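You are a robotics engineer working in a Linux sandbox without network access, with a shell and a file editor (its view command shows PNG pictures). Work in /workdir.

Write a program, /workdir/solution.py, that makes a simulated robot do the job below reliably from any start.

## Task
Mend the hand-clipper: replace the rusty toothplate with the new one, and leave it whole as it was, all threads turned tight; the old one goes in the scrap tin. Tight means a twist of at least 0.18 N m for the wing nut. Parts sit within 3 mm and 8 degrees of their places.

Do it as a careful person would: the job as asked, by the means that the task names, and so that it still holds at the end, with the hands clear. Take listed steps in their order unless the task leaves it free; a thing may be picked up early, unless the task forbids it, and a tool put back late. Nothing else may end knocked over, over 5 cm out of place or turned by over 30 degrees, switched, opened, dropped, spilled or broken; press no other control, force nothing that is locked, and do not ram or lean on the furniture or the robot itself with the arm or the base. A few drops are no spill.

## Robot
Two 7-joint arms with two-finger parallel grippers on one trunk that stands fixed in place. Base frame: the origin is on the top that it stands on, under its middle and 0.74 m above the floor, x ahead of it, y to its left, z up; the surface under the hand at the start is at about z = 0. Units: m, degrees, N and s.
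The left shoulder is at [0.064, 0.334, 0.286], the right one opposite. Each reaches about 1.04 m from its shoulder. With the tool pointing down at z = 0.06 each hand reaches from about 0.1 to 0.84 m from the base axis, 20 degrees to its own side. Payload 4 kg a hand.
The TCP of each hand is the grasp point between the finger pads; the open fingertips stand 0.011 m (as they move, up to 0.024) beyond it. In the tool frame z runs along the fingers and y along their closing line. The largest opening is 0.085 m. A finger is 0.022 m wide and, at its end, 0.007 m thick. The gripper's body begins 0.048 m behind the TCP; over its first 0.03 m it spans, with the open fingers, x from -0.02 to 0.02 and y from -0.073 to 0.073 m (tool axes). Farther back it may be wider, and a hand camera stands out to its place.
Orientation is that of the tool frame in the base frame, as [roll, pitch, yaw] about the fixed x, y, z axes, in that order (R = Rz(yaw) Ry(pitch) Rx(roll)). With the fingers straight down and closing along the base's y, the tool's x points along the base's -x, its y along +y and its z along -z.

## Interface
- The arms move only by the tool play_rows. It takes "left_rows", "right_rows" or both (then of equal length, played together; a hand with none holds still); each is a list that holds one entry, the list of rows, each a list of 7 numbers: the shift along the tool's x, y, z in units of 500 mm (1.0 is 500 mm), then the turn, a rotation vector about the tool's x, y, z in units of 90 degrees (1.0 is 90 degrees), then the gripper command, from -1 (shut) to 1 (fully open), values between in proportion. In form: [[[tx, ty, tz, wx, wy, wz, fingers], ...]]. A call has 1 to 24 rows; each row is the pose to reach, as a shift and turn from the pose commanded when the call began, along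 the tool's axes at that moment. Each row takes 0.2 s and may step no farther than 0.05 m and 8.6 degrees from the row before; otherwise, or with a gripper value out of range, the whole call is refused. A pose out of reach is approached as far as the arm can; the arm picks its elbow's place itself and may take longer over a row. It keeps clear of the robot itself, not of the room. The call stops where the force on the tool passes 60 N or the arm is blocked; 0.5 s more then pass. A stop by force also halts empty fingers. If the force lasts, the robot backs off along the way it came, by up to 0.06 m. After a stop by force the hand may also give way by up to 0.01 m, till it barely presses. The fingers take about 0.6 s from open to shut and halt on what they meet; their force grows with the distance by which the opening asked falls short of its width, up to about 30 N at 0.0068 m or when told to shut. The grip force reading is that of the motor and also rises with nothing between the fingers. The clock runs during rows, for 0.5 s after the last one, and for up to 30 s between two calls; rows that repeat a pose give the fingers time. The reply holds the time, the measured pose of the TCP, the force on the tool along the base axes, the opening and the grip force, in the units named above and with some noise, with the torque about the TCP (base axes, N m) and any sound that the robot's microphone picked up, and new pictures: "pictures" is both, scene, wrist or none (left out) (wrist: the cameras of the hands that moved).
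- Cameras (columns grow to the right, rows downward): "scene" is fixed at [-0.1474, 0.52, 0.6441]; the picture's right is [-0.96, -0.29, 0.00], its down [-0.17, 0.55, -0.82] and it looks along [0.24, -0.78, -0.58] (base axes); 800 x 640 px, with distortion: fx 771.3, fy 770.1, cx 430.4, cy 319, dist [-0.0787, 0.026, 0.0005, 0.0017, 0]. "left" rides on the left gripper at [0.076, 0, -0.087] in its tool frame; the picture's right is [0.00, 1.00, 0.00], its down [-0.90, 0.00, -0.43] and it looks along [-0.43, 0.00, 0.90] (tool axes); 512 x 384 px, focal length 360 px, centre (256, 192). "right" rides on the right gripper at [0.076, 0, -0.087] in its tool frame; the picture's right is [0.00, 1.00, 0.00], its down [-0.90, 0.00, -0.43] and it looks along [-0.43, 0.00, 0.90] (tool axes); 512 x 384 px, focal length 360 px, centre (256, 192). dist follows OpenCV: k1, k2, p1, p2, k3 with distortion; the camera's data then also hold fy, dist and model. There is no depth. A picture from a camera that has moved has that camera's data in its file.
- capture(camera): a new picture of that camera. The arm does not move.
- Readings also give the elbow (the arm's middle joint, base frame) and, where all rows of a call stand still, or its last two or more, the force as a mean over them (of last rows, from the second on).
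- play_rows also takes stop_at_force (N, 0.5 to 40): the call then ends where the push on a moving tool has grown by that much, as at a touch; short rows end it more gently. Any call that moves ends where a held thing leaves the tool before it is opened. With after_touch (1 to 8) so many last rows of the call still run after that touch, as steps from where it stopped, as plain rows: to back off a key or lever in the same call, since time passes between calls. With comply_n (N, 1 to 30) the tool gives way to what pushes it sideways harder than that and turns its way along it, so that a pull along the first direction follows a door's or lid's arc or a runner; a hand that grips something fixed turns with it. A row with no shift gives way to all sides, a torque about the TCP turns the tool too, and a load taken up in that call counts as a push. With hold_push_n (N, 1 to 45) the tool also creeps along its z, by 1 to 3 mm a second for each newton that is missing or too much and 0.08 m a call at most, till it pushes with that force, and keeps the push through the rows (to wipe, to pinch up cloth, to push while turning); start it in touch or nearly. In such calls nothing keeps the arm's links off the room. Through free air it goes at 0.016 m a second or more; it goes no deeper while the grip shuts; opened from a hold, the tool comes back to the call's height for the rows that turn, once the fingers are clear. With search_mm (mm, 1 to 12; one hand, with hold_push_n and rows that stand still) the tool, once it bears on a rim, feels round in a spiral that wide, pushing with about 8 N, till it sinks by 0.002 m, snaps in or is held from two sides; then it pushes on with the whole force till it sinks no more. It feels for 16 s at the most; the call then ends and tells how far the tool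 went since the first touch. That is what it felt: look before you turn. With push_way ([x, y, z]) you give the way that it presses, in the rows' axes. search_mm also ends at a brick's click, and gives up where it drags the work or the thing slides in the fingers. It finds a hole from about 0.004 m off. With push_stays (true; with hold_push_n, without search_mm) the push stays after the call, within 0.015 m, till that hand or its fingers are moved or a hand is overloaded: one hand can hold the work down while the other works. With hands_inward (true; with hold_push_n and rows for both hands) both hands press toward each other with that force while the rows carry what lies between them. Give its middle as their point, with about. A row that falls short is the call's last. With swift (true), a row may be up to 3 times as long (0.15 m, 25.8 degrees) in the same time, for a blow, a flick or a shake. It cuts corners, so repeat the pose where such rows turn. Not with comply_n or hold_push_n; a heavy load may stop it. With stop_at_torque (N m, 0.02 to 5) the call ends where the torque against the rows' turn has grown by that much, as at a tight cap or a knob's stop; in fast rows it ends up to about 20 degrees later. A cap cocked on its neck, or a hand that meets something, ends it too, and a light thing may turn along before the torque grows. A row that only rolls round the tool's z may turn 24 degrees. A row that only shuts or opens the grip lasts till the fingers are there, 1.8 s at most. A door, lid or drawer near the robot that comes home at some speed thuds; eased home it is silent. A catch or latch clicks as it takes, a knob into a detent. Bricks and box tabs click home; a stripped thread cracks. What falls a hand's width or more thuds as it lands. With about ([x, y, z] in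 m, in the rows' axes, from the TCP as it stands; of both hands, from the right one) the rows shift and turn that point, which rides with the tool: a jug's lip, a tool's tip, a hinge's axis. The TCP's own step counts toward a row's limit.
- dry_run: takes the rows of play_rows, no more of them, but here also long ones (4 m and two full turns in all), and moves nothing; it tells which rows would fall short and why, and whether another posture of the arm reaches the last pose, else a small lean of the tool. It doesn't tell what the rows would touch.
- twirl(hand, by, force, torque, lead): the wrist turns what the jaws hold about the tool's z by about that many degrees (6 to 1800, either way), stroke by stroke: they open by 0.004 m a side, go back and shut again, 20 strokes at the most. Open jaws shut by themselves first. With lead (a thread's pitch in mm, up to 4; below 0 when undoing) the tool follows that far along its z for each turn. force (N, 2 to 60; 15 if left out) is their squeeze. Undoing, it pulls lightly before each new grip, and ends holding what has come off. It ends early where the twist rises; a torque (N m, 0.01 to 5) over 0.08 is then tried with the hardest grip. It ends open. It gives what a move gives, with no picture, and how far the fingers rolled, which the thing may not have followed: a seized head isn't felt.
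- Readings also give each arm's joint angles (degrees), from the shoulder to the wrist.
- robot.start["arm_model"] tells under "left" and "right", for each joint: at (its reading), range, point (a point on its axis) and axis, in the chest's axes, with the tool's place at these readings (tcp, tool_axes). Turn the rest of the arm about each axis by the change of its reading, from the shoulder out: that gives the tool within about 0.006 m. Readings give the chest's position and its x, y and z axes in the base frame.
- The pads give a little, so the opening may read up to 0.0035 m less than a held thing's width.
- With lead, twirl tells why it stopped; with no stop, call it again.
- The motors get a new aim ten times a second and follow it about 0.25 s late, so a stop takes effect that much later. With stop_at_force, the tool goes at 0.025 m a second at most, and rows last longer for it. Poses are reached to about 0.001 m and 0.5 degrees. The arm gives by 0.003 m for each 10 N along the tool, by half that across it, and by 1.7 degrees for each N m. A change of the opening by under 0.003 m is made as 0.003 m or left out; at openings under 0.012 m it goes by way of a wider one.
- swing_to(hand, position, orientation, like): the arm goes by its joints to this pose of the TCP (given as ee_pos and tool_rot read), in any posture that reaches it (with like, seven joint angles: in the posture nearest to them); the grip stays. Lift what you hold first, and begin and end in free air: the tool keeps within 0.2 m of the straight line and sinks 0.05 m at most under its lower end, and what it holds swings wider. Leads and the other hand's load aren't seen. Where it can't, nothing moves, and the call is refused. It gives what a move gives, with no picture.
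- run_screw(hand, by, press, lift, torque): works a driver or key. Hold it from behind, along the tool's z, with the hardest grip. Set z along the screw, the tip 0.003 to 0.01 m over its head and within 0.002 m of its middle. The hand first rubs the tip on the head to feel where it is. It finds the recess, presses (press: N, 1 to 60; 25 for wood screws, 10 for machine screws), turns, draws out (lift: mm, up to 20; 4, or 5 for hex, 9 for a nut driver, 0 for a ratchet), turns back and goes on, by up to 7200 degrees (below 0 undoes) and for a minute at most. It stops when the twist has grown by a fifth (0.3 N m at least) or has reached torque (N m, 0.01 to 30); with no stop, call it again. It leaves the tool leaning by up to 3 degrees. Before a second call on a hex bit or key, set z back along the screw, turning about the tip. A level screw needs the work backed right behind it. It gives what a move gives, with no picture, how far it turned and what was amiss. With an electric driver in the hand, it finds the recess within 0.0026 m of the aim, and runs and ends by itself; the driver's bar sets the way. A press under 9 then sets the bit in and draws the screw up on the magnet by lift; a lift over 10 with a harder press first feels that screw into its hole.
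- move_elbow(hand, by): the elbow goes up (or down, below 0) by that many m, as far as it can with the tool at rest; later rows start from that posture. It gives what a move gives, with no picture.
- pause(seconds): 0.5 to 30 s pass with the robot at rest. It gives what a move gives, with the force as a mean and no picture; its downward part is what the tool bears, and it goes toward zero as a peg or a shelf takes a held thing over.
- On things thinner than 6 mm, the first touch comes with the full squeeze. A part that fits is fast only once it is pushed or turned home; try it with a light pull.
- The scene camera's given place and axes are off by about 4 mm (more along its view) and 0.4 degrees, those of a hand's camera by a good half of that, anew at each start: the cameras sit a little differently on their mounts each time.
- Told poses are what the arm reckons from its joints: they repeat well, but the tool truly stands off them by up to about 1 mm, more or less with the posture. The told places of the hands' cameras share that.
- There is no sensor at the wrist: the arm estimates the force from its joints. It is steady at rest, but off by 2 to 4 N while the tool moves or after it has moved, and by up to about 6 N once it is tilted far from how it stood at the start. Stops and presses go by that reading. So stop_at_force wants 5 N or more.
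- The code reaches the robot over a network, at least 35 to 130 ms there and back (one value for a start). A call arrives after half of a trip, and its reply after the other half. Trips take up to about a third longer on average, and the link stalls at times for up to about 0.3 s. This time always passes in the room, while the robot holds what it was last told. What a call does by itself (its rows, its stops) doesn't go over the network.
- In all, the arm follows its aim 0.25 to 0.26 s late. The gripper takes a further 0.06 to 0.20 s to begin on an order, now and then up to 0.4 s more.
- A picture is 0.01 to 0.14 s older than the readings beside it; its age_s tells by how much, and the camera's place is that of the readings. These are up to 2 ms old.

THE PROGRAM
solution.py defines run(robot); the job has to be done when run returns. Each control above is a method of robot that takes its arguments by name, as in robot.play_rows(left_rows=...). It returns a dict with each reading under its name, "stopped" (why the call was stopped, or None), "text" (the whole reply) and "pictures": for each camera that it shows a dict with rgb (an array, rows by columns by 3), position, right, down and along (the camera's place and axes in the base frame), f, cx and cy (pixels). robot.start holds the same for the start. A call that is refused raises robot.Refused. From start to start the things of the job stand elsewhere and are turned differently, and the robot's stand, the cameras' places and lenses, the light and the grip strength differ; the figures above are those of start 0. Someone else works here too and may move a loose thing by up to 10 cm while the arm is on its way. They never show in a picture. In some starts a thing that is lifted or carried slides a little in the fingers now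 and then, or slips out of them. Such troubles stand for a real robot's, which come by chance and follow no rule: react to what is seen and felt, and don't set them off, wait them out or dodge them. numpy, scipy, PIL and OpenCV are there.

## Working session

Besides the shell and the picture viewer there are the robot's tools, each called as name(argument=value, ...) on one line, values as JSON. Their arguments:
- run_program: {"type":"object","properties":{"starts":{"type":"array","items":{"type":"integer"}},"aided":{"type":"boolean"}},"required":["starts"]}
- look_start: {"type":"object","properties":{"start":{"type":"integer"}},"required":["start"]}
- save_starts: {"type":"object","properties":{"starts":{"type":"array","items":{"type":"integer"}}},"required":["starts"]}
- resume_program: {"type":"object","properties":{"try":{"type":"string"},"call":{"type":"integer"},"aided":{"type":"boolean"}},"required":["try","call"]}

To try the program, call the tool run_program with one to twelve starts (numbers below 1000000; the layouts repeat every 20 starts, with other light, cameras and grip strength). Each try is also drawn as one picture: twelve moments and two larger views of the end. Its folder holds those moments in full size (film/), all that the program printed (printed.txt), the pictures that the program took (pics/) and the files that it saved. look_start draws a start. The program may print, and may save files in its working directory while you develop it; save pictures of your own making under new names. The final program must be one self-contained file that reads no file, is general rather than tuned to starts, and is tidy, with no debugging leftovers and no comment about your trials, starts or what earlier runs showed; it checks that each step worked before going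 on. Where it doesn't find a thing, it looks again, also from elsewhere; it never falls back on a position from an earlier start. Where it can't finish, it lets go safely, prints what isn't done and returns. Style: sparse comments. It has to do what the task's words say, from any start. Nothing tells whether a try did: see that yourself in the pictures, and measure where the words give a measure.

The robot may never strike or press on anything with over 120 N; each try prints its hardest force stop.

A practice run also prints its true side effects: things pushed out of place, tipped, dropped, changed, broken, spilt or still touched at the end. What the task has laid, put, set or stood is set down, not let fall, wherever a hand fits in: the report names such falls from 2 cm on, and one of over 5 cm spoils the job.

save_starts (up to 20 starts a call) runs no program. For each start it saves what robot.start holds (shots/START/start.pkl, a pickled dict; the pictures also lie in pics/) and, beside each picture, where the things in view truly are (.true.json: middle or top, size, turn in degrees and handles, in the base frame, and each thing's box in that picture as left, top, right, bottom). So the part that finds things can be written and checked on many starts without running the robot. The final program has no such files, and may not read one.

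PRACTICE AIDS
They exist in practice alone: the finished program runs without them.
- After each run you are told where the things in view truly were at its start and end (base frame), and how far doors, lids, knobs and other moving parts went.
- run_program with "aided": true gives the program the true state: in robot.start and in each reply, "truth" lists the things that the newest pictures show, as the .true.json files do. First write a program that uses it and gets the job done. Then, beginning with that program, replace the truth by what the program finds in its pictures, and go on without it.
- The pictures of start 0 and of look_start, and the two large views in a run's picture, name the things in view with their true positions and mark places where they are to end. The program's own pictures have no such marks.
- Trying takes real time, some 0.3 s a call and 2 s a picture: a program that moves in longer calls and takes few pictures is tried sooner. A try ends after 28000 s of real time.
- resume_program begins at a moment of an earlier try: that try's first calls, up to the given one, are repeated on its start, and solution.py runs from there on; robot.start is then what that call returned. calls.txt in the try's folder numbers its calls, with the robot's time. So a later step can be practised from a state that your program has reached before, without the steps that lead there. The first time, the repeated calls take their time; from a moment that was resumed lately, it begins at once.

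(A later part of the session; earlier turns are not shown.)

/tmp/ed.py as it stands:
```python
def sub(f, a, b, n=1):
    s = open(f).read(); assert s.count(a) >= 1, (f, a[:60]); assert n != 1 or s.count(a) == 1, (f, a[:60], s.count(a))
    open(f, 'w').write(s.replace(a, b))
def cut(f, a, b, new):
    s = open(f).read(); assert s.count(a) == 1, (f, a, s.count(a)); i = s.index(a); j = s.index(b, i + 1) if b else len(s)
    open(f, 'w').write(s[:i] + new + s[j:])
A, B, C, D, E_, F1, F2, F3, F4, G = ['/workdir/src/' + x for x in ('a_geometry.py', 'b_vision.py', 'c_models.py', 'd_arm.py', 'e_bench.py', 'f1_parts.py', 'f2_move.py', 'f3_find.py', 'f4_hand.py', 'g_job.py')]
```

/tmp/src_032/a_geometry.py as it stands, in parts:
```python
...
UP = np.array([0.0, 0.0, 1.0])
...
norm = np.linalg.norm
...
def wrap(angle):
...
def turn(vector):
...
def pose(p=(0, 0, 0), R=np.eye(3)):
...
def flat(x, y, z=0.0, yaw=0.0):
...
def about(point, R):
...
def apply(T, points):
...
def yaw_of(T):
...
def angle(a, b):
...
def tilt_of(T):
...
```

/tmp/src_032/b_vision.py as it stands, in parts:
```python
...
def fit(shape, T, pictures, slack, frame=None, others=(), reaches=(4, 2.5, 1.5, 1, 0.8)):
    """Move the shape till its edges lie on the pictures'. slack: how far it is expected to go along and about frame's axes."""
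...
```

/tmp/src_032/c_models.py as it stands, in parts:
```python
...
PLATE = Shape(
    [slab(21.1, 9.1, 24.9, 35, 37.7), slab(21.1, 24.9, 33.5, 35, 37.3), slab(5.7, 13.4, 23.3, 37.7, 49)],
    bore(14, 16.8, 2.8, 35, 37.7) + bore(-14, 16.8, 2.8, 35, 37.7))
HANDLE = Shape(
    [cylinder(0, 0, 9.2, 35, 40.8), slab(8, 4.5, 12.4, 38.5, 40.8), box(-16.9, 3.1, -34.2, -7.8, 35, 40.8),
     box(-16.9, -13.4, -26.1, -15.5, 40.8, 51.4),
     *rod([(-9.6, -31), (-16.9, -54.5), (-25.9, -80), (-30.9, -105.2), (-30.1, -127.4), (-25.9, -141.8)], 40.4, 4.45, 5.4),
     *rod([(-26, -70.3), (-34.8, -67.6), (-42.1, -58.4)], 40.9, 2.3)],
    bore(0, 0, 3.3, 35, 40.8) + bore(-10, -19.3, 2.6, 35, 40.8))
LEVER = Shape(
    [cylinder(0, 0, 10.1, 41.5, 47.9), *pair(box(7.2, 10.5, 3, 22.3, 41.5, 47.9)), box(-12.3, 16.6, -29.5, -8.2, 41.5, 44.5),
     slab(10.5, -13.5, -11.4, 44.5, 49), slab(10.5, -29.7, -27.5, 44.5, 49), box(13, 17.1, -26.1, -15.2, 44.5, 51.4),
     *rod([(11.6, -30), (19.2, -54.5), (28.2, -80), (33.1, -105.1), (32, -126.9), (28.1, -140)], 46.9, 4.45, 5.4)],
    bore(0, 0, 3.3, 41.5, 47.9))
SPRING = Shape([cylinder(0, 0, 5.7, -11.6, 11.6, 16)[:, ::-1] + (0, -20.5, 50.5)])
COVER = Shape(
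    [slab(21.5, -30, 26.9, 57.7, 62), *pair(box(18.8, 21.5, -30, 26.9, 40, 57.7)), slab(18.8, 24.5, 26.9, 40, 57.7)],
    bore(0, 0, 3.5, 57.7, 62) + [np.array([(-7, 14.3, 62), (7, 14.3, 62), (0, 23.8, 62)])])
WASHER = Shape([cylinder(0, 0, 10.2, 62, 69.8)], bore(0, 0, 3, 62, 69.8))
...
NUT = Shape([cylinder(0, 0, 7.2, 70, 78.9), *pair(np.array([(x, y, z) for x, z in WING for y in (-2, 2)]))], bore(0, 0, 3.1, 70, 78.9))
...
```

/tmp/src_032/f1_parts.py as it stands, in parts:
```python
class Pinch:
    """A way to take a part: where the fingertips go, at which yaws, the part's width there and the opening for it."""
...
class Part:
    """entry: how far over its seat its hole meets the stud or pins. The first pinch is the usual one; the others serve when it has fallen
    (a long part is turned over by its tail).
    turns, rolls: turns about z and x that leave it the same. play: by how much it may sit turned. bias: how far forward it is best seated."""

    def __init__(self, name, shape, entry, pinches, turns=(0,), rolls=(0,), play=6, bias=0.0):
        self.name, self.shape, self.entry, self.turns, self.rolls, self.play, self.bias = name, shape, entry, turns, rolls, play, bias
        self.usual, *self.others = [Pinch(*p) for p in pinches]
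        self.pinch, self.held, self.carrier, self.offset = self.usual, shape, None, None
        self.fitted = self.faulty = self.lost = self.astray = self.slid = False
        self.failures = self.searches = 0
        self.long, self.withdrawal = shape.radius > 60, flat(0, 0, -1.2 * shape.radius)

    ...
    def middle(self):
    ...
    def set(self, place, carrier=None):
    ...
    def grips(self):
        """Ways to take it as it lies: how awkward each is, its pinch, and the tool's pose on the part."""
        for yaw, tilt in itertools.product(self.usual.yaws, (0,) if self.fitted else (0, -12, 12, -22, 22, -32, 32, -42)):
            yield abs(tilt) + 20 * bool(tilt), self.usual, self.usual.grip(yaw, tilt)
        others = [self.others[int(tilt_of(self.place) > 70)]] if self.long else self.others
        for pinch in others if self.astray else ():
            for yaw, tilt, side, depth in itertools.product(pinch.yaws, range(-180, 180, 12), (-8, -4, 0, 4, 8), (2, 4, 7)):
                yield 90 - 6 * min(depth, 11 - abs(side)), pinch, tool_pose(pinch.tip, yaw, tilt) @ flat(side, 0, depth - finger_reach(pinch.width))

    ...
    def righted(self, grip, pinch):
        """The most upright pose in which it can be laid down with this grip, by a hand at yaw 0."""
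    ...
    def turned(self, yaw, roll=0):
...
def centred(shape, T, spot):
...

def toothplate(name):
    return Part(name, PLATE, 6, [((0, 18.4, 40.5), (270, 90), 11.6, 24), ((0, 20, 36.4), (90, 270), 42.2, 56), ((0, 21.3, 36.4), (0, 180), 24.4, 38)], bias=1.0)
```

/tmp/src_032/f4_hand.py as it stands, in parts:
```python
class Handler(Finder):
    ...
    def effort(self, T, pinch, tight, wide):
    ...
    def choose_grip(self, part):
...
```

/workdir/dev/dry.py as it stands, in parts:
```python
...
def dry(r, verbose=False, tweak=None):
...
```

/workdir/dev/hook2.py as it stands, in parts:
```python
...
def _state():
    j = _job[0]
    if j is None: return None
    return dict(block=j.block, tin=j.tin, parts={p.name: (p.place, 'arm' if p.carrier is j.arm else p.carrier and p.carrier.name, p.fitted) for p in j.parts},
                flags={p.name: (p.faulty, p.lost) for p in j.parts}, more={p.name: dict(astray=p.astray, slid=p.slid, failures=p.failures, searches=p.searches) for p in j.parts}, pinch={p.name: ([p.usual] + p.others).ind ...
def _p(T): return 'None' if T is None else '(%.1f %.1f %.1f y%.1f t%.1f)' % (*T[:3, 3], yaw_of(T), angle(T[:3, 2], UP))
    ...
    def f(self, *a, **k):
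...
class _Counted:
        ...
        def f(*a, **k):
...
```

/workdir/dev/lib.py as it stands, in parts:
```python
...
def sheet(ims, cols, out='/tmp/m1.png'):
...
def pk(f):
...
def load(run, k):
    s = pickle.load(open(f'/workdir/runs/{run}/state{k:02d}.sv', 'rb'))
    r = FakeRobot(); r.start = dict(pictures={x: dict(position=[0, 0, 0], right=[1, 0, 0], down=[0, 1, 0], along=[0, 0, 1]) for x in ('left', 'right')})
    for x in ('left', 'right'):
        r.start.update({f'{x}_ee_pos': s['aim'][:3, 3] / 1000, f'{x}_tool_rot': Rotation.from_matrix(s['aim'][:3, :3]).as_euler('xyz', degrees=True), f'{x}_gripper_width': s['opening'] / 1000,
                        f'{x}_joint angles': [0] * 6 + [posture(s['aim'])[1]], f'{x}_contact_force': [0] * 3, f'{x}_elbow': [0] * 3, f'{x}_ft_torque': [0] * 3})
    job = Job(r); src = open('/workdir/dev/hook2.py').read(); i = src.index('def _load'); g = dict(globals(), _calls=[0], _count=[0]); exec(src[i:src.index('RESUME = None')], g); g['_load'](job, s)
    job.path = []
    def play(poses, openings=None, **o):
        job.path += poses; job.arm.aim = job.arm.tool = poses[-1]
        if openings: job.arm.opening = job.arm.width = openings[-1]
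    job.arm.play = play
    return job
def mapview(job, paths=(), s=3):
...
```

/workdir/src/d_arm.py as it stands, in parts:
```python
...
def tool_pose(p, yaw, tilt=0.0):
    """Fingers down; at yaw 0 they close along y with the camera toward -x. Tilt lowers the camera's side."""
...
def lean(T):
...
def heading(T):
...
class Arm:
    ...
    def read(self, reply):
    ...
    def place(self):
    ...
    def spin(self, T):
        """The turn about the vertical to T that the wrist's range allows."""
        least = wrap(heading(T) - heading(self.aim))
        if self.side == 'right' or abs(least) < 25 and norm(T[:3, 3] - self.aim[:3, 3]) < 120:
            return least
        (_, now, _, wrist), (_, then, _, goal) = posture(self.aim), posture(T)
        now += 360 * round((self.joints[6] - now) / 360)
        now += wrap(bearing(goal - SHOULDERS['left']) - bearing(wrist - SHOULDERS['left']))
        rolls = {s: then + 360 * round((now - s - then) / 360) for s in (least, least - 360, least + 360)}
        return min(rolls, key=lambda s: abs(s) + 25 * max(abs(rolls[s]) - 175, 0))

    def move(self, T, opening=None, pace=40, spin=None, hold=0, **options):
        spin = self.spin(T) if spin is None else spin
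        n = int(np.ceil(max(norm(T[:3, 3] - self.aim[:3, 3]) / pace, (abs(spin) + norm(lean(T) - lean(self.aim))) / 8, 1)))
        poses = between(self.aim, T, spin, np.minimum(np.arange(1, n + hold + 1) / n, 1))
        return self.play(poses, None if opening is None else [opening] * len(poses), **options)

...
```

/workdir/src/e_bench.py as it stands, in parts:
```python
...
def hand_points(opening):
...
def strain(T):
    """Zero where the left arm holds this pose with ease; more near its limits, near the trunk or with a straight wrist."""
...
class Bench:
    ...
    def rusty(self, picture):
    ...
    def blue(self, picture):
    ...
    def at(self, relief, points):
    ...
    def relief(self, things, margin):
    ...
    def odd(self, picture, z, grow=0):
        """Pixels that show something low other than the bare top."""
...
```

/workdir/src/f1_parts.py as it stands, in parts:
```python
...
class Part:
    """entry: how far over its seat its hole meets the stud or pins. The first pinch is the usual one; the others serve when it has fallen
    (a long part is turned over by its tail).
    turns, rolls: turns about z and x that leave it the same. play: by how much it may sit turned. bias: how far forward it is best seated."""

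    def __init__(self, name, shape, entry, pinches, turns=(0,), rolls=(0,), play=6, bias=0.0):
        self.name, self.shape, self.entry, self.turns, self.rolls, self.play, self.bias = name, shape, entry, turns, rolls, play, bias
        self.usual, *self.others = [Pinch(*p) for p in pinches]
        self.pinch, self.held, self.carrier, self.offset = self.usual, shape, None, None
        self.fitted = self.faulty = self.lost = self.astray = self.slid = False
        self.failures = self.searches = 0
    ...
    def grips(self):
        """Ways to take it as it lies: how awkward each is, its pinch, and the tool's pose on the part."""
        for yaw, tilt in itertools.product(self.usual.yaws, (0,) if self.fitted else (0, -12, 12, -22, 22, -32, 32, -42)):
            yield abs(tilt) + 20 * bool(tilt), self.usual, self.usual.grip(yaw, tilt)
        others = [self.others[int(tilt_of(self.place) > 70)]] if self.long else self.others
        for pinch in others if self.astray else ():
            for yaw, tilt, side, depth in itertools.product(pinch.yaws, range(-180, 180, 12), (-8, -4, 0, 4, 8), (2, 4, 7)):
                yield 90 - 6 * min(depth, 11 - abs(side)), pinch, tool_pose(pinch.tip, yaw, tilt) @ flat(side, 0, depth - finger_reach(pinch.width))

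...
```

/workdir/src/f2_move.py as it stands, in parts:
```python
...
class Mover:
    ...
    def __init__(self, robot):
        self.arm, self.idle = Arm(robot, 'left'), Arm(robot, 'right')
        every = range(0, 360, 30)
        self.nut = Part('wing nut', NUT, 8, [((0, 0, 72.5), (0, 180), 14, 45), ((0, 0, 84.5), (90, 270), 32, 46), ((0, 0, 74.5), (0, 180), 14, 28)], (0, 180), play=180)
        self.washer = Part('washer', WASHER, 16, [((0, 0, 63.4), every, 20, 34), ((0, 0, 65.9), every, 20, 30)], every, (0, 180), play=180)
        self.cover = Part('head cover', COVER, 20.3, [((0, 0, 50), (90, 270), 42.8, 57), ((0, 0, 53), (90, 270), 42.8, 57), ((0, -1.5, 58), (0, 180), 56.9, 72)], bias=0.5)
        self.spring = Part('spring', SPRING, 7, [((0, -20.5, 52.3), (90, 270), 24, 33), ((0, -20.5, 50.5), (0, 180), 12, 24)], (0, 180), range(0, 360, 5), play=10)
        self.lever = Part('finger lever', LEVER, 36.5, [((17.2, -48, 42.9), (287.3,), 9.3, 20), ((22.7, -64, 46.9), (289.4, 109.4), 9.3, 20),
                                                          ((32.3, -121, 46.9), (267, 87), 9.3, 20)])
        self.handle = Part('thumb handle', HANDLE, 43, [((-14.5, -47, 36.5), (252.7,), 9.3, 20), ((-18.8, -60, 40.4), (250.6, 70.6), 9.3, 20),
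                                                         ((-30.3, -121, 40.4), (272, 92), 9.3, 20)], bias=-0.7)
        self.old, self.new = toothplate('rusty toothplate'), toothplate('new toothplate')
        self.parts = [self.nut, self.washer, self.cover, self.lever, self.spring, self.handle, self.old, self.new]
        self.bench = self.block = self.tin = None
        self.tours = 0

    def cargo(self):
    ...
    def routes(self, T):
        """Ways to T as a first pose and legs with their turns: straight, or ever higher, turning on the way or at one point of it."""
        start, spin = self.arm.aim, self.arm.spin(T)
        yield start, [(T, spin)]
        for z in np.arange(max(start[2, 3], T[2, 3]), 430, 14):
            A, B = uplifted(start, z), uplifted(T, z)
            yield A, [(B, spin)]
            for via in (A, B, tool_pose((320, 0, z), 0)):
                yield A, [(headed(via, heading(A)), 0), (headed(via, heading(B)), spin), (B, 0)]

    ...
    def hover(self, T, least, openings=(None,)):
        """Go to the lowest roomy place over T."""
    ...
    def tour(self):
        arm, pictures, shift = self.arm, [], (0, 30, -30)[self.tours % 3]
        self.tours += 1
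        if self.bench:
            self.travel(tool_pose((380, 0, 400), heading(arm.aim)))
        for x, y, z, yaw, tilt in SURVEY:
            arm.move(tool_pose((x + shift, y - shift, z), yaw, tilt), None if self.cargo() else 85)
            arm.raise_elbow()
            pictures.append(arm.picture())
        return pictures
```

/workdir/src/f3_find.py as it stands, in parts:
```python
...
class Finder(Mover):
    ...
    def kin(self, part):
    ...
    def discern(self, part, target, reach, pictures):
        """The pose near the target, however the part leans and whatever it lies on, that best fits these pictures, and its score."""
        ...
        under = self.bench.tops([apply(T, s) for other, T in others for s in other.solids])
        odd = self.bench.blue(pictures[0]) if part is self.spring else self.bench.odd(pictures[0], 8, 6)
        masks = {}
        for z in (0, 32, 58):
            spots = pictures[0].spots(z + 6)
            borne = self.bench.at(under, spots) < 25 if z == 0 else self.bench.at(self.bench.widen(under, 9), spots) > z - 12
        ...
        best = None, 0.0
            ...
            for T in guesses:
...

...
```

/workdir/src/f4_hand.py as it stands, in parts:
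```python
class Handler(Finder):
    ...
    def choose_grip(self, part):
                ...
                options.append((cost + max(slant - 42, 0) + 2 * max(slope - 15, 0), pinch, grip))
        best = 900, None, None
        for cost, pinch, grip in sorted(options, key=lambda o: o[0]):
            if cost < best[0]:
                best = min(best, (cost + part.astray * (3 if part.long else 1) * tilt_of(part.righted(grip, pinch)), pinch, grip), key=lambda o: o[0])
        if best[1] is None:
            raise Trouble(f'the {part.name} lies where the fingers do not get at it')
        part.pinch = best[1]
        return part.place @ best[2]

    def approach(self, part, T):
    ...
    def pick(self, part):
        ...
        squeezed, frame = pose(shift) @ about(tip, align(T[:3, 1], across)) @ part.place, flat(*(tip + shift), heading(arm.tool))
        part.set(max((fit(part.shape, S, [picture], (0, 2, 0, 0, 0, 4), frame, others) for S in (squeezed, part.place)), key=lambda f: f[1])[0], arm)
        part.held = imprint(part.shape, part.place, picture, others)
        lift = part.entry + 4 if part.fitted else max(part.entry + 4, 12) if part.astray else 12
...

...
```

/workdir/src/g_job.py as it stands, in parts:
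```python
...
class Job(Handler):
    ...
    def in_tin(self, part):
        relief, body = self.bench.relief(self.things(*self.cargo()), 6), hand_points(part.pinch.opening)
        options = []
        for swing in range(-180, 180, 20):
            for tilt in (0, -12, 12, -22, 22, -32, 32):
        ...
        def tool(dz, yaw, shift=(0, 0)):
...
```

View /tmp/m1.png

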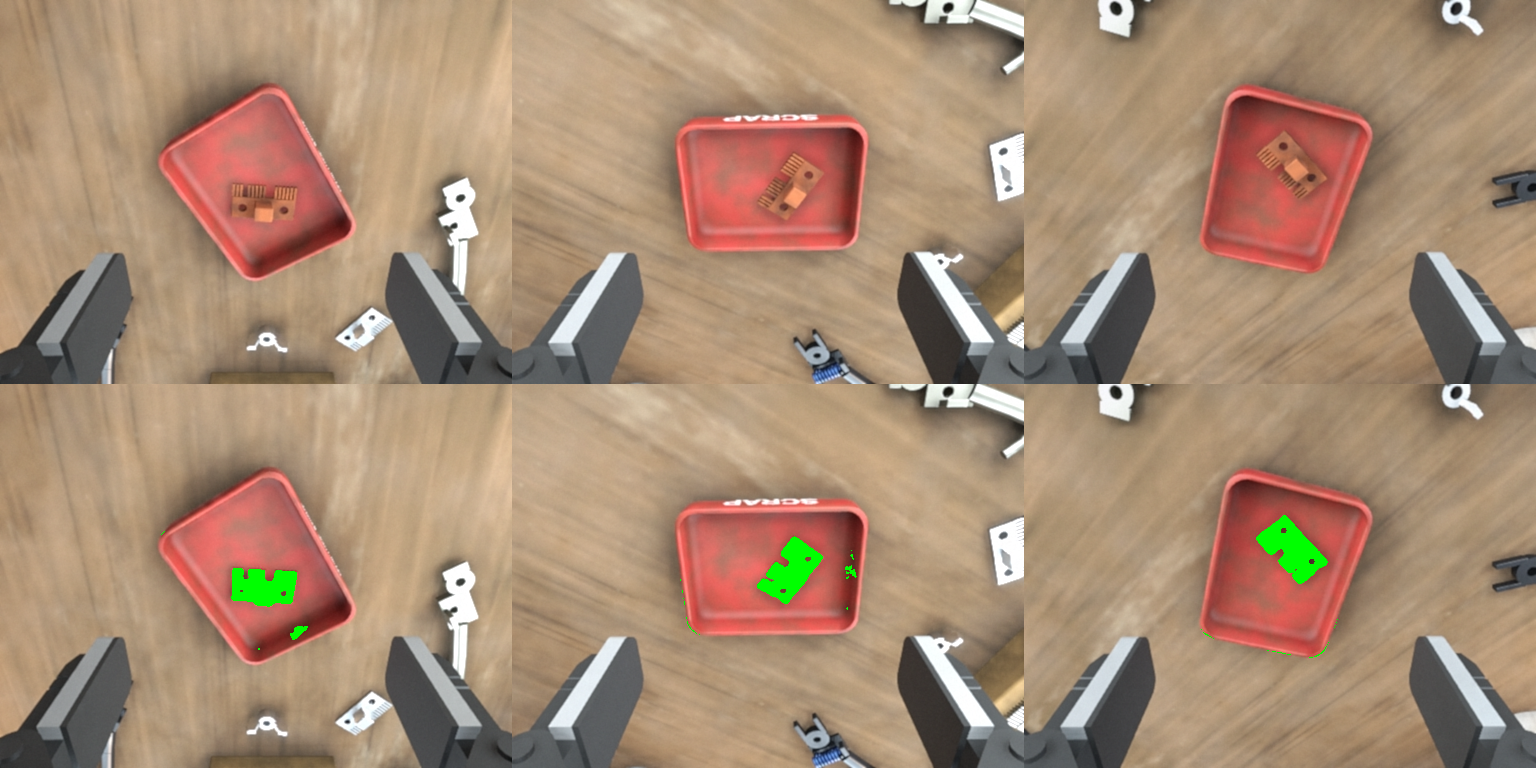

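```bash
cd /workdir && cat > /tmp/e.py <<'E'
exec(open('/tmp/ed.py').read())
sub(F3, "        odd = self.bench.blue(pictures[0]) if part is self.spring else self.bench.odd(pictures[0], 8, 6)\n",
"""        odd = self.bench.blue(pictures[0]) if part is self.spring else self.bench.odd(pictures[0], 8, 6)
        if part is self.old:
            odd &= ndimage.binary_dilation(self.bench.rusty(pictures[0]), iterations=5)
""")
# spin only where asked
sub(D, '''        if self.side == 'right' or abs(least) < 25 and norm(T[:3, 3] - self.aim[:3, 3]) < 120:
            return least
''', '')
sub(D, "        spin = self.spin(T) if spin is None else spin\n", "        spin = wrap(heading(T) - heading(self.aim)) if spin is None else spin\n")
sub(F2, "            arm.move(tool_pose((x + shift, y - shift, z), yaw, tilt), None if self.cargo() else 85)\n",
"""            T = tool_pose((x + shift, y - shift, z), yaw, tilt)
            arm.move(T, None if self.cargo() else 85, spin=arm.spin(T))
""")
sub(F1, "for pinch in others if self.astray else ():", "for pinch in () if self.fitted else others:")
sub(F1, "The first pinch is the usual one; the others serve when it has fallen\n    (a long part is turned over by its tail).", "The first pinch is the usual one; the others serve when it has fallen\n    or lies in a tight spot (a long part is turned over by its tail).")
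cut(F4, "        options = []\n        for cost, pinch, grip in part.grips():", "        if best[1] is None:", '''        best = 900, None, None
        for cost, pinch, grip in part.grips():
            if cost < best[0] and (slant := norm(lean(T := part.place @ grip))) < 58:
                cost += self.effort(T, pinch, tight, wide) + abs(wrap(heading(T) - heading(self.arm.aim))) / 40
                cost += max(slant - 42, 0) + 2 * max(abs(90 - angle(T[:3, 1], UP)) - 15, 0)
                if cost < best[0] and part.astray:
                    cost += (3 if part.long else 1) * tilt_of(part.righted(grip, pinch))
                best = min(best, (cost, pinch, grip), key=lambda o: o[0])
''')
cut(F4, "        part.set(max((fit(part.shape, S, [picture], (0, 2, 0, 0, 0, 4)", "        part.held = imprint", '''        stayed = [fit(part.shape, S, [picture], (0, 2, 0, 0, 0, 4), frame, others) for S in (squeezed, part.place)]
        crept = [fit(part.shape, pose(arm.tool[:3, 0] * x) @ squeezed, [picture], (2, 2, 0, 0, 0, 4), frame, others) for x in (-2, 2)]
        part.set(max(stayed + [(S, score - 0.15) for S, score in crept], key=lambda f: f[1])[0], arm)
''')
E
python /tmp/e.py
cat > /tmp/v.py <<'E'
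exec(open('/workdir/dev/lib.py').read())
job = load('034_start63', 13); part=job.old
d = pickle.load(open('/workdir/runs/034_start63/discern039.dc','rb'))
P=[pk(f'034_start63/{k:03d}') for k in (37,38,39)]
t0=time.time(); T,s=job.discern(part,d['target'],d['reach'],P); print(apply(T,PLATE.middle),yaw_of(T),tilt_of(T),s,time.time()-t0)
job = load('034_start60', 15); part=job.new
t0=time.time(); T=job.choose_grip(part); print(part.middle, T[:3,3], heading(T), lean(T), part.pinch.width, time.time()-t0)
things = job.things(part); tight, wide = job.bench.relief(things, 3), job.bench.relief(things, 12); print(job.effort(T, part.pinch, tight, wide))
cv2.imwrite('/tmp/m1.png', mapview(job,[apply(T,hand_points(part.pinch.opening))]))
E
python /tmp/v.py
```

```text
[280.88   6.01  12.35] -3.928441530149269 0.7684236906371286 0.5384805561411258 9.043944358825684
[  75.84 -243.49    7.  ] [  76.68 -238.16   23.36] -98.89639955837028 [-23.71   3.71   0.  ] 24.4 0.692533016204834
79.49218604144964
```

View /tmp/m1.png

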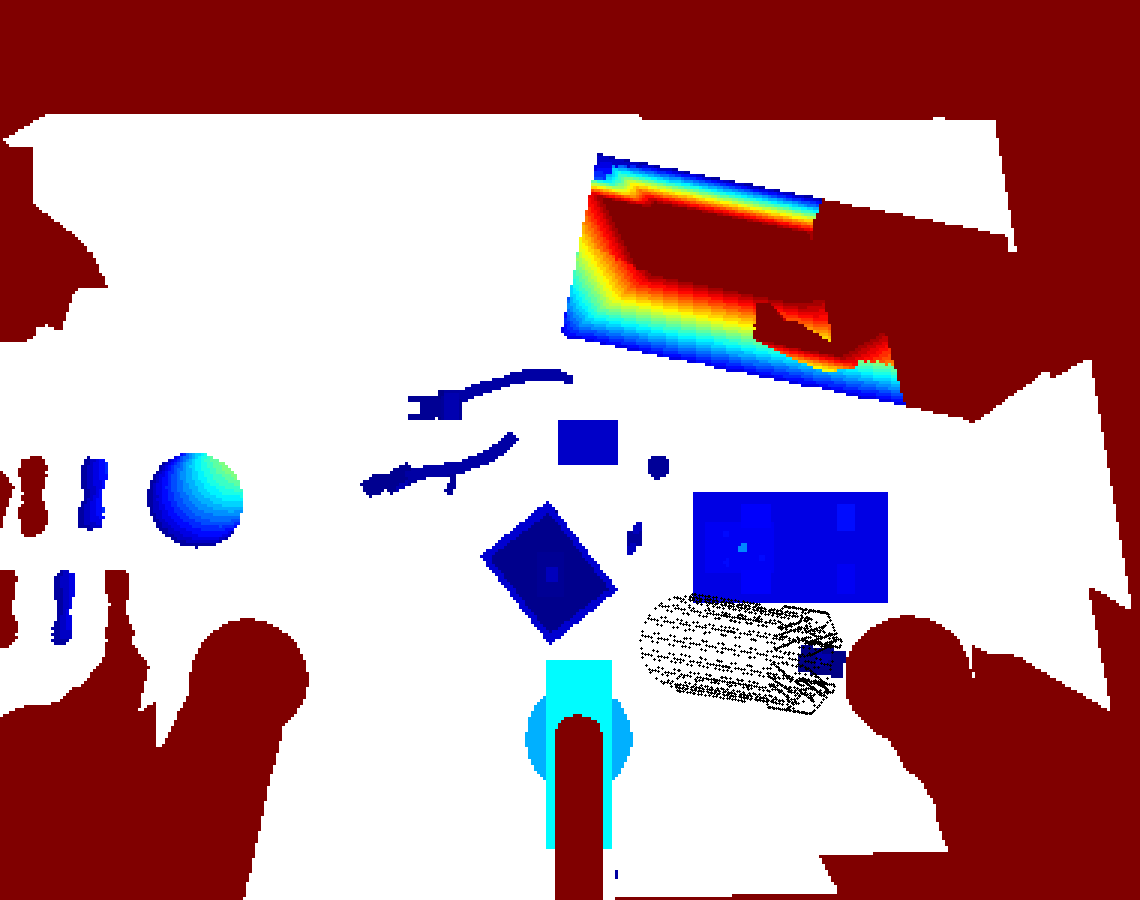

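```bash
cd /workdir && cat > /tmp/e.py <<'E'
exec(open('/tmp/ed.py').read())
cut(F1, '    """entry: how far over', "        self.pinch, self.held,", '''    """entry: how far over its seat its hole meets the stud or pins. pinches: for when it stands upright, the usual one first.
    others: for when it has fallen (a long part is turned over by its tail). turns, rolls: turns about z and x that leave it the same.
    play: by how much it may sit turned. bias: how far forward it is best seated."""

    def __init__(self, name, shape, entry, pinches, others, turns=(0,), rolls=(0,), play=6, bias=0.0):
        self.name, self.shape, self.entry, self.turns, self.rolls, self.play, self.bias = name, shape, entry, turns, rolls, play, bias
        self.pinches, self.others = [Pinch(*p) for p in pinches], [Pinch(*p) for p in others]
        self.usual = self.pinches[0]
''')
cut(F1, "        for yaw, tilt in itertools.product(self.usual.yaws", "            for yaw, tilt, side, depth in", '''        if self.fitted:
            yield from ((0, self.usual, self.usual.grip(yaw)) for yaw in self.usual.yaws)
            return
        for pinch in self.pinches:
            for yaw, tilt in itertools.product(pinch.yaws, (0, -12, 12, -22, 22, -32, 32, -42)):
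                yield abs(tilt) + 20 * (bool(tilt) or pinch is not self.usual), pinch, pinch.grip(yaw, tilt)
        for pinch in [self.others[int(tilt_of(self.place) > 70)]] if self.long else self.others:
''')
cut(F1, "def toothplate(name):", None, '''def toothplate(name):
    return Part(name, PLATE, 6, [((0, 18.4, 40.5), (270, 90), 11.6, 24), ((0, 18.4, 40.5), (0, 180), 10.1, 22)],
                [((0, 20, 36.4), (90, 270), 42.2, 56), ((0, 21.3, 36.4), (0, 180), 24.4, 38)], bias=1.0)
''')
cut(F2, "        self.nut = Part('wing nut'", "        self.old, self.new =", '''        self.nut = Part('wing nut', NUT, 8, [((0, 0, 72.5), (0, 180), 14, 45)],
                        [((0, 0, 84.5), (90, 270), 32, 46), ((0, 0, 74.5), (0, 180), 14, 28)], (0, 180), play=180)
        self.washer = Part('washer', WASHER, 16, [((0, 0, 63.4), every, 20, 34)], [((0, 0, 65.9), every, 20, 30)], every, (0, 180), play=180)
        self.cover = Part('head cover', COVER, 20.3, [((0, 0, 50), (90, 270), 42.8, 57)],
                          [((0, 0, 53), (90, 270), 42.8, 57), ((0, -1.5, 58), (0, 180), 56.9, 72)], bias=0.5)
        self.spring = Part('spring', SPRING, 7, [((0, -20.5, 52.3), (90, 270), 24, 33)],
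                           [((0, -20.5, 50.5), (0, 180), 12, 24)], (0, 180), range(0, 360, 5), play=10)
        self.lever = Part('finger lever', LEVER, 36.5, [((17.2, -48, 42.9), (287.3,), 9.3, 20)],
                          [((22.7, -64, 46.9), (289.4, 109.4), 9.3, 20), ((32.3, -121, 46.9), (267, 87), 9.3, 20)])
        self.handle = Part('thumb handle', HANDLE, 43, [((-14.5, -47, 36.5), (252.7,), 9.3, 20)],
                           [((-18.8, -60, 40.4), (250.6, 70.6), 9.3, 20), ((-30.3, -121, 40.4), (272, 92), 9.3, 20)], bias=-0.7)
''')
sub('/workdir/dev/hook2.py', "([p.usual] + p.others)", "(p.pinches + p.others)", 2)
E
python /tmp/e.py; sed -n '/def grips/,/def attitudes/p' src/f1_parts.py
cat > /tmp/v.py <<'E'
exec(open('/workdir/dev/dry.py').read().split("if __name__")[0])
job = load('034_start60', 15); part=job.new
t0=time.time(); T=job.choose_grip(part); print(part.middle, T[:3,3], heading(T), lean(T), part.pinch.width, time.time()-t0)
things = job.things(part); tight, wide = job.bench.relief(things, 3), job.bench.relief(things, 12); print(job.effort(T, part.pinch, tight, wide), strain(T))
# reachability of every part at random places within 100 mm of where it lies after disassembly
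rng=np.random.default_rng(0)
for r in ('034_start60','034_start70','034_start79','034_start75','032_start42','032_start49'):
    job = load(r, 12); bad=[]; n=0
    for part in (job.new, job.nut, job.washer, job.cover, job.lever, job.handle):
        T0 = part.place; things=job.things(*job.kin(part), job.old); rel = job.bench.relief(things, 12)
        tight, wide = job.bench.relief(things, 3), job.bench.relief(things, 12)
        for k in range(14 if part is job.new else 7):
            for _ in range(100):
                a=rng.uniform(0,6.28); d=rng.uniform(50,100); m=apply(T0,part.shape.middle)
                T = flat(d*np.cos(a), d*np.sin(a)) @ about(m, turn(UP*rng.uniform(-60,60))) @ T0
                if job.bench.at(rel, apply(T, part.shape.corners)).max()==0: break
            part.set(T); n+=1
            try:
                G=job.choose_grip(part); e=job.effort(G, part.pinch, tight, wide)
                job.arm.aim=job.arm.tool=tool_pose((330,0,400),90); job.hover(G,45,(85,60,part.pinch.opening))
                if e>40: bad.append((part.name, part.middle.round()[:2], round(e), round(strain(G))))
            except Trouble as t: bad.append((part.name, part.middle.round()[:2], str(t)[-30:]))
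        part.set(T0)
    print(r,n,bad)
E
python /tmp/v.py
```

```text
    def grips(self):
        """Ways to take it as it lies: how awkward each is, its pinch, and the tool's pose on the part."""
        if self.fitted:
            yield from ((0, self.usual, self.usual.grip(yaw)) for yaw in self.usual.yaws)
            return
        for pinch in self.pinches:
            for yaw, tilt in itertools.product(pinch.yaws, (0, -12, 12, -22, 22, -32, 32, -42)):
                yield abs(tilt) + 20 * (bool(tilt) or pinch is not self.usual), pinch, pinch.grip(yaw, tilt)
        for pinch in [self.others[int(tilt_of(self.place) > 70)]] if self.long else self.others:
            for yaw, tilt, side, depth in itertools.product(pinch.yaws, range(-180, 180, 12), (-8, -4, 0, 4, 8), (2, 4, 7)):
                yield 90 - 6 * min(depth, 11 - abs(side)), pinch, tool_pose(pinch.tip, yaw, tilt) @ flat(side, 0, depth - finger_reach(pinch.width))

    def attitudes(self):
[  75.84 -243.49    7.  ] [  80.14 -234.82   32.1 ] -98.89639955046289 [-21.74   3.4    0.  ] 10.1 0.2327256202697754
16.803356122635076 8.401678061317538
034_start60 49 [('new toothplate', array([  -2., -252.]), 'e the fingers do not get at it'), ('wing nut', array([124., -55.]), 129, 12), ('wing nut', array([147., -84.]), 253, 0), ('wing nut', array([146., -64.]), 'e the fingers do not get at it'), ('head cover', array([336., -68.]), 112, 0), ('finger lever', array([377., 179.]), 149, 0), ('thumb handle', array([221., 197.]), 142, 71), ('thumb handle', array([221., 201.]), 'e the fingers do not get at it'), ('thumb handle', array([214., 189.]), 'e the fingers do not get at it')]
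034_start70 49 [('new toothplate', array([-12., 112.]), 'there is no free way'), ('new toothplate', array([ 13., 107.]), 67, 34), ('new toothplate', array([ 75., 217.]), 48, 24), ('new toothplate', array([ 80., 198.]), 188, 19), ('new toothplate', array([55., 77.]), 133, 57), ('new toothplate', array([33., 85.]), 446, 147), ('new toothplate', array([-23., 110.]), 54, 27), ('new toothplate', array([ 32., 243.]), 96, 48), ('finger lever', array([ 171., -222.]), 'e the fingers do not get at it'), ('finger lever', array([ 197., -246.]), 103, 0), ('thumb handle', array([ 226., -381.]), 55, 27), ('thumb handle', array([ 319., -326.]), 'e the fingers do not get at it')]
034_start79 49 [('new toothplate', array([168.,  50.]), 'e the fingers do not get at it'), ('new toothplate', array([139.,  44.]), 'e the fingers do not get at it'), ('new toothplate', array([158.,  34.]), 'e the fingers do not get at it'), ('new toothplate', array([157.,  45.]), 'e the fingers do not get at it'), ('wing nut', array([136.,  65.]), 'e the fingers do not get at it'), ('wing nut', array([268.,  30.]), 243, 0), ('head cover', array([223., -34.]), 183, 0), ('finger lever', array([250., 202.]), 'e the fingers do not get at it'), ('finger lever', array([231., 226.]), 222, 111)]
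034_start75 49 [('new toothplate', array([   8., -171.]), 47, 6), ('new toothplate', array([ 123., -255.]), 'there is no room for the hand'), ('new toothplate', array([  97., -240.]), 'e the fingers do not get at it'), ('wing nut', array([ 152., -169.]), 354, 0), ('washer', array([ 160., -197.]), 571, 0), ('head cover', array([ 61., -91.]), 'e the fingers do not get at it'), ('head cover', array([ 20., -98.]), 44, 22), ('finger lever', array([151., -17.]), 'e the fingers do not get at it'), ('finger lever', array([164.,  -6.]), 'e the fingers do not get at it')]
032_start42 49 [('new toothplate', array([-19., 181.]), 61, 30), ('new toothplate', array([-37., 222.]), 237, 119), ('new toothplate', array([143., 258.]), 'there is no room for the hand'), ('new toothplate', array([  5., 207.]), 60, 30), ('new toothplate', array([133., 267.]), 'there is no room for the hand'), ('wing nut', array([154.,  27.]), 'e the fingers do not get at it'), ('wing nut', array([287.,  16.]), 76, 0), ('washer', array([322.,  63.]), 386, 129), ('finger lever', array([281., 281.]), 90, 45), ('finger lever', array([264., 230.]), 'e the fingers do not get at it')]
032_start49 49 [('new toothplate', array([  29., -106.]), 127, 0), ('new toothplate', array([  62., -120.]), 'e the fingers do not get at it'), ('new toothplate', array([  36., -139.]), 60, 0), ('washer', array([122., -73.]), 'e the fingers do not get at it'), ('washer', array([122., -77.]), 'e the fingers do not get at it'), ('finger lever', array([ 287., -276.]), 193, 52), ('finger lever', array([ 310., -247.]), 108, 0), ('thumb handle', array([  94., -212.]), 'there is no room for the hand')]
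```

```bash
cd /workdir && cat > /tmp/v.py <<'E'
exec(open('/workdir/dev/dry.py').read().split("if __name__")[0])
ims=[]
for r,name,xy in (('034_start79','new',(168,50)),('032_start49','washer',(122,-73)),('034_start60','nut',(146,-64)),('034_start75','lever',(151,-17))):
    job = load(r, 12); part=getattr(job,name); part.set(centred(part.shape, part.place, np.array([*xy,0.])))
    things = job.things(*job.kin(part)); tight, wide = job.bench.relief(things, 3), job.bench.relief(things, 12)
    print(r, name, sorted((round(job.effort(part.place@g, p, tight, wide)), round(strain(part.place@g))) for c,p,g in part.grips() if p in part.pinches)[:5])
    ims.append(mapview(job,[apply(part.place,part.shape.points)],2))
sheet(ims,2)
E
python /tmp/v.py
```

```text
034_start79 new [(0, 0), (0, 0), (0, 0), (0, 0), (0, 0)]
032_start49 washer [(0, 0), (0, 0), (0, 0), (0, 0), (0, 0)]
034_start60 nut [(261, 0), (288, 0), (297, 0), (297, 0), (337, 0)]
034_start75 lever [(0, 0), (0, 0), (80, 0), (160, 0), (808, 0)]
```

View /tmp/m1.png

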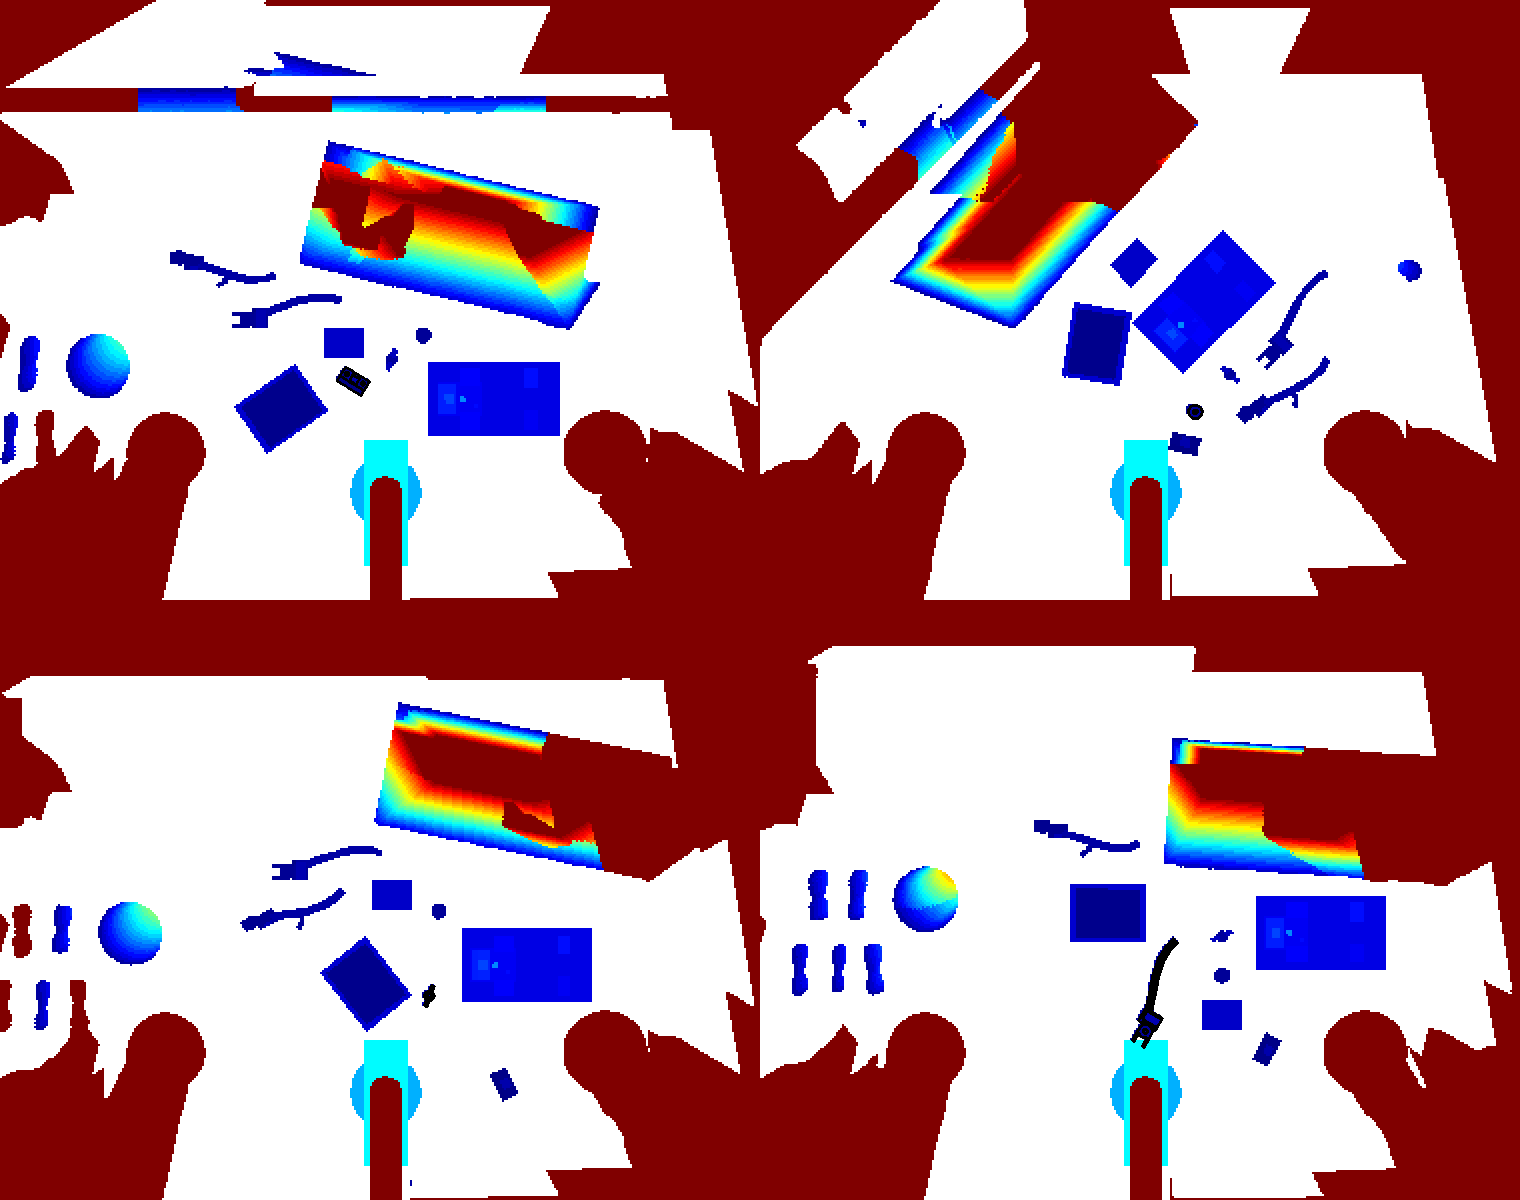

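```bash
cd /workdir && cat > /tmp/v.py <<'E'
exec(open('/workdir/dev/dry.py').read().split("if __name__")[0])
rng=np.random.default_rng(0)
for r in ('034_start60','034_start70','034_start79','034_start75','032_start42','032_start49','034_start77','032_start53'):
    job = load(r, 13); bad=[]; n=0
    for part in (job.new, job.nut, job.washer, job.cover, job.lever, job.handle):
        T0 = part.place; things=job.things(*job.kin(part)); rel = job.bench.relief(things, 12)
        tight, wide = job.bench.relief(things, 3), job.bench.relief(things, 12)
        for k in range(16 if part is job.new else 6):
            for _ in range(100):
                a=rng.uniform(0,6.28); d=rng.uniform(50,100); m=apply(T0,part.shape.middle)
                T = flat(d*np.cos(a), d*np.sin(a)) @ about(m, turn(UP*rng.uniform(-60,60))) @ T0
                if job.bench.at(rel, apply(T, part.shape.points)).max()==0: break
            part.set(T); n+=1
            try:
                job.arm.aim=job.arm.tool=tool_pose((330,0,400),90)
                G=job.choose_grip(part); e=job.effort(G, part.pinch, tight, wide)
                job.hover(G,45,(85,60,part.pinch.opening))
                if e>60: bad.append((part.name, part.middle.round()[:2], round(e), round(strain(G))))
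            except Trouble as t: bad.append((part.name, part.middle.round()[:2], str(t)[-30:]))
        part.set(T0)
    print(r,n,bad)
E
python /tmp/v.py; grep -h "not where it was" -A3 runs/0[23]*/log.txt | grep "discern" | cut -c1-170 | head -20
```

```text
034_start60 46 []
034_start70 46 [('new toothplate', array([-37., 205.]), 'there is no free way'), ('new toothplate', array([51., 86.]), 104, 52), ('thumb handle', array([ 177., -333.]), 'there is no room for the hand')]
034_start79 46 []
034_start75 46 []
032_start42 46 [('new toothplate', array([-10., 155.]), 'there is no free way'), ('new toothplate', array([-12., 247.]), 92, 46), ('wing nut', array([121.,  18.]), 192, 96)]
032_start49 46 []
034_start77 46 [('wing nut', array([301., -94.]), 337, 0)]
032_start53 46 [('finger lever', array([115.,  54.]), 125, 62)]
      discern #77 wing nut [ 229.43 -142.7     8.  ] 33.27156260422189 score 0.56 cpu 1 [ 228.79 -141.56    9.44] yaw 156 tilt 1 ([0.229, -0.141, 0.01], 157.0, 0, [0.0, 0
      discern #46 thumb handle [132.69  54.95   8.  ] 96.88785457030218 score 0.55 cpu 2 [107.62  32.06   9.99] yaw -35 tilt 1 ([0.108, 0.033, 0.008], -35.0, 0, [0.0, 0.0
      discern #43 new toothplate [  72.82 -240.41    8.  ] 40.358430550805 score 0.69 cpu 1 [  75.89 -243.2     7.6 ] yaw 81 tilt 0 ([0.075, -0.243, 0.007], 81.0, 0, [0.0
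```

```bash
cd /workdir && cat > /tmp/e.py <<'E'
exec(open('/tmp/ed.py').read())
sub(F2, "for via in (A, B, tool_pose((320, 0, z), 0)):", "for via in (A, B, tool_pose((320, 0, z), 0), tool_pose(B[:3, 3], 0)):")
E
python /tmp/e.py; python /tmp/v.py; python dev/dry.py 034_start60 034_start70 034_start79 034_start75 034_start77 032_start42 032_start49 032_start52; dev/build.sh
```

```text
034_start60 46 []
034_start70 46 [('new toothplate', array([51., 86.]), 104, 52), ('thumb handle', array([ 177., -333.]), 'there is no room for the hand')]
034_start79 46 []
034_start75 46 []
032_start42 46 [('new toothplate', array([-12., 247.]), 92, 46), ('wing nut', array([121.,  18.]), 192, 96)]
032_start49 46 []
034_start77 46 [('wing nut', array([301., -94.]), 337, 0)]
032_start53 46 [('finger lever', array([115.,  54.]), 125, 62)]
034_start60 steps 26 troubles 0 gap 48 lay the washer aside | top [124, 122, 125, 122, 122, 127, 118, 118, 122, 138, 130] strain 15 cpu 24
034_start70 steps 28 troubles 0 gap 33 lay the new toothplate aside | top [124, 122, 125, 122, 122, 76, 127, 118, 118, 122, 138, 130] strain 12 cpu 20
034_start79 steps 28 troubles 0 gap 30 lay the washer aside | top [125, 122, 125, 122, 122, 62, 127, 118, 118, 122, 138, 130] strain 14 cpu 23
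034_start75 steps 26 troubles 0 gap 34 put on the thumb handle | top [125, 122, 125, 122, 122, 127, 118, 118, 122, 138, 130] strain 14 cpu 18
034_start77 steps 26 troubles 0 gap 41 lay the finger lever aside | top [124, 122, 125, 122, 136, 127, 132, 174, 122, 138, 130] strain 13 cpu 13
032_start42 steps 28 troubles 0 gap 18 lay the washer aside | top [125, 220, 139, 206, 178, 62, 127, 174, 202, 122, 138, 130] strain 49 cpu 13
032_start49 steps 28 troubles 0 gap 40 pick up the head cover | top [124, 122, 125, 122, 122, 160, 127, 118, 118, 122, 138, 130] strain 14 cpu 12
032_start52 steps 26 troubles 0 gap 38 pick up the finger lever | top [125, 122, 125, 122, 122, 127, 118, 118, 122, 138, 130] strain 10 cpu 16
```

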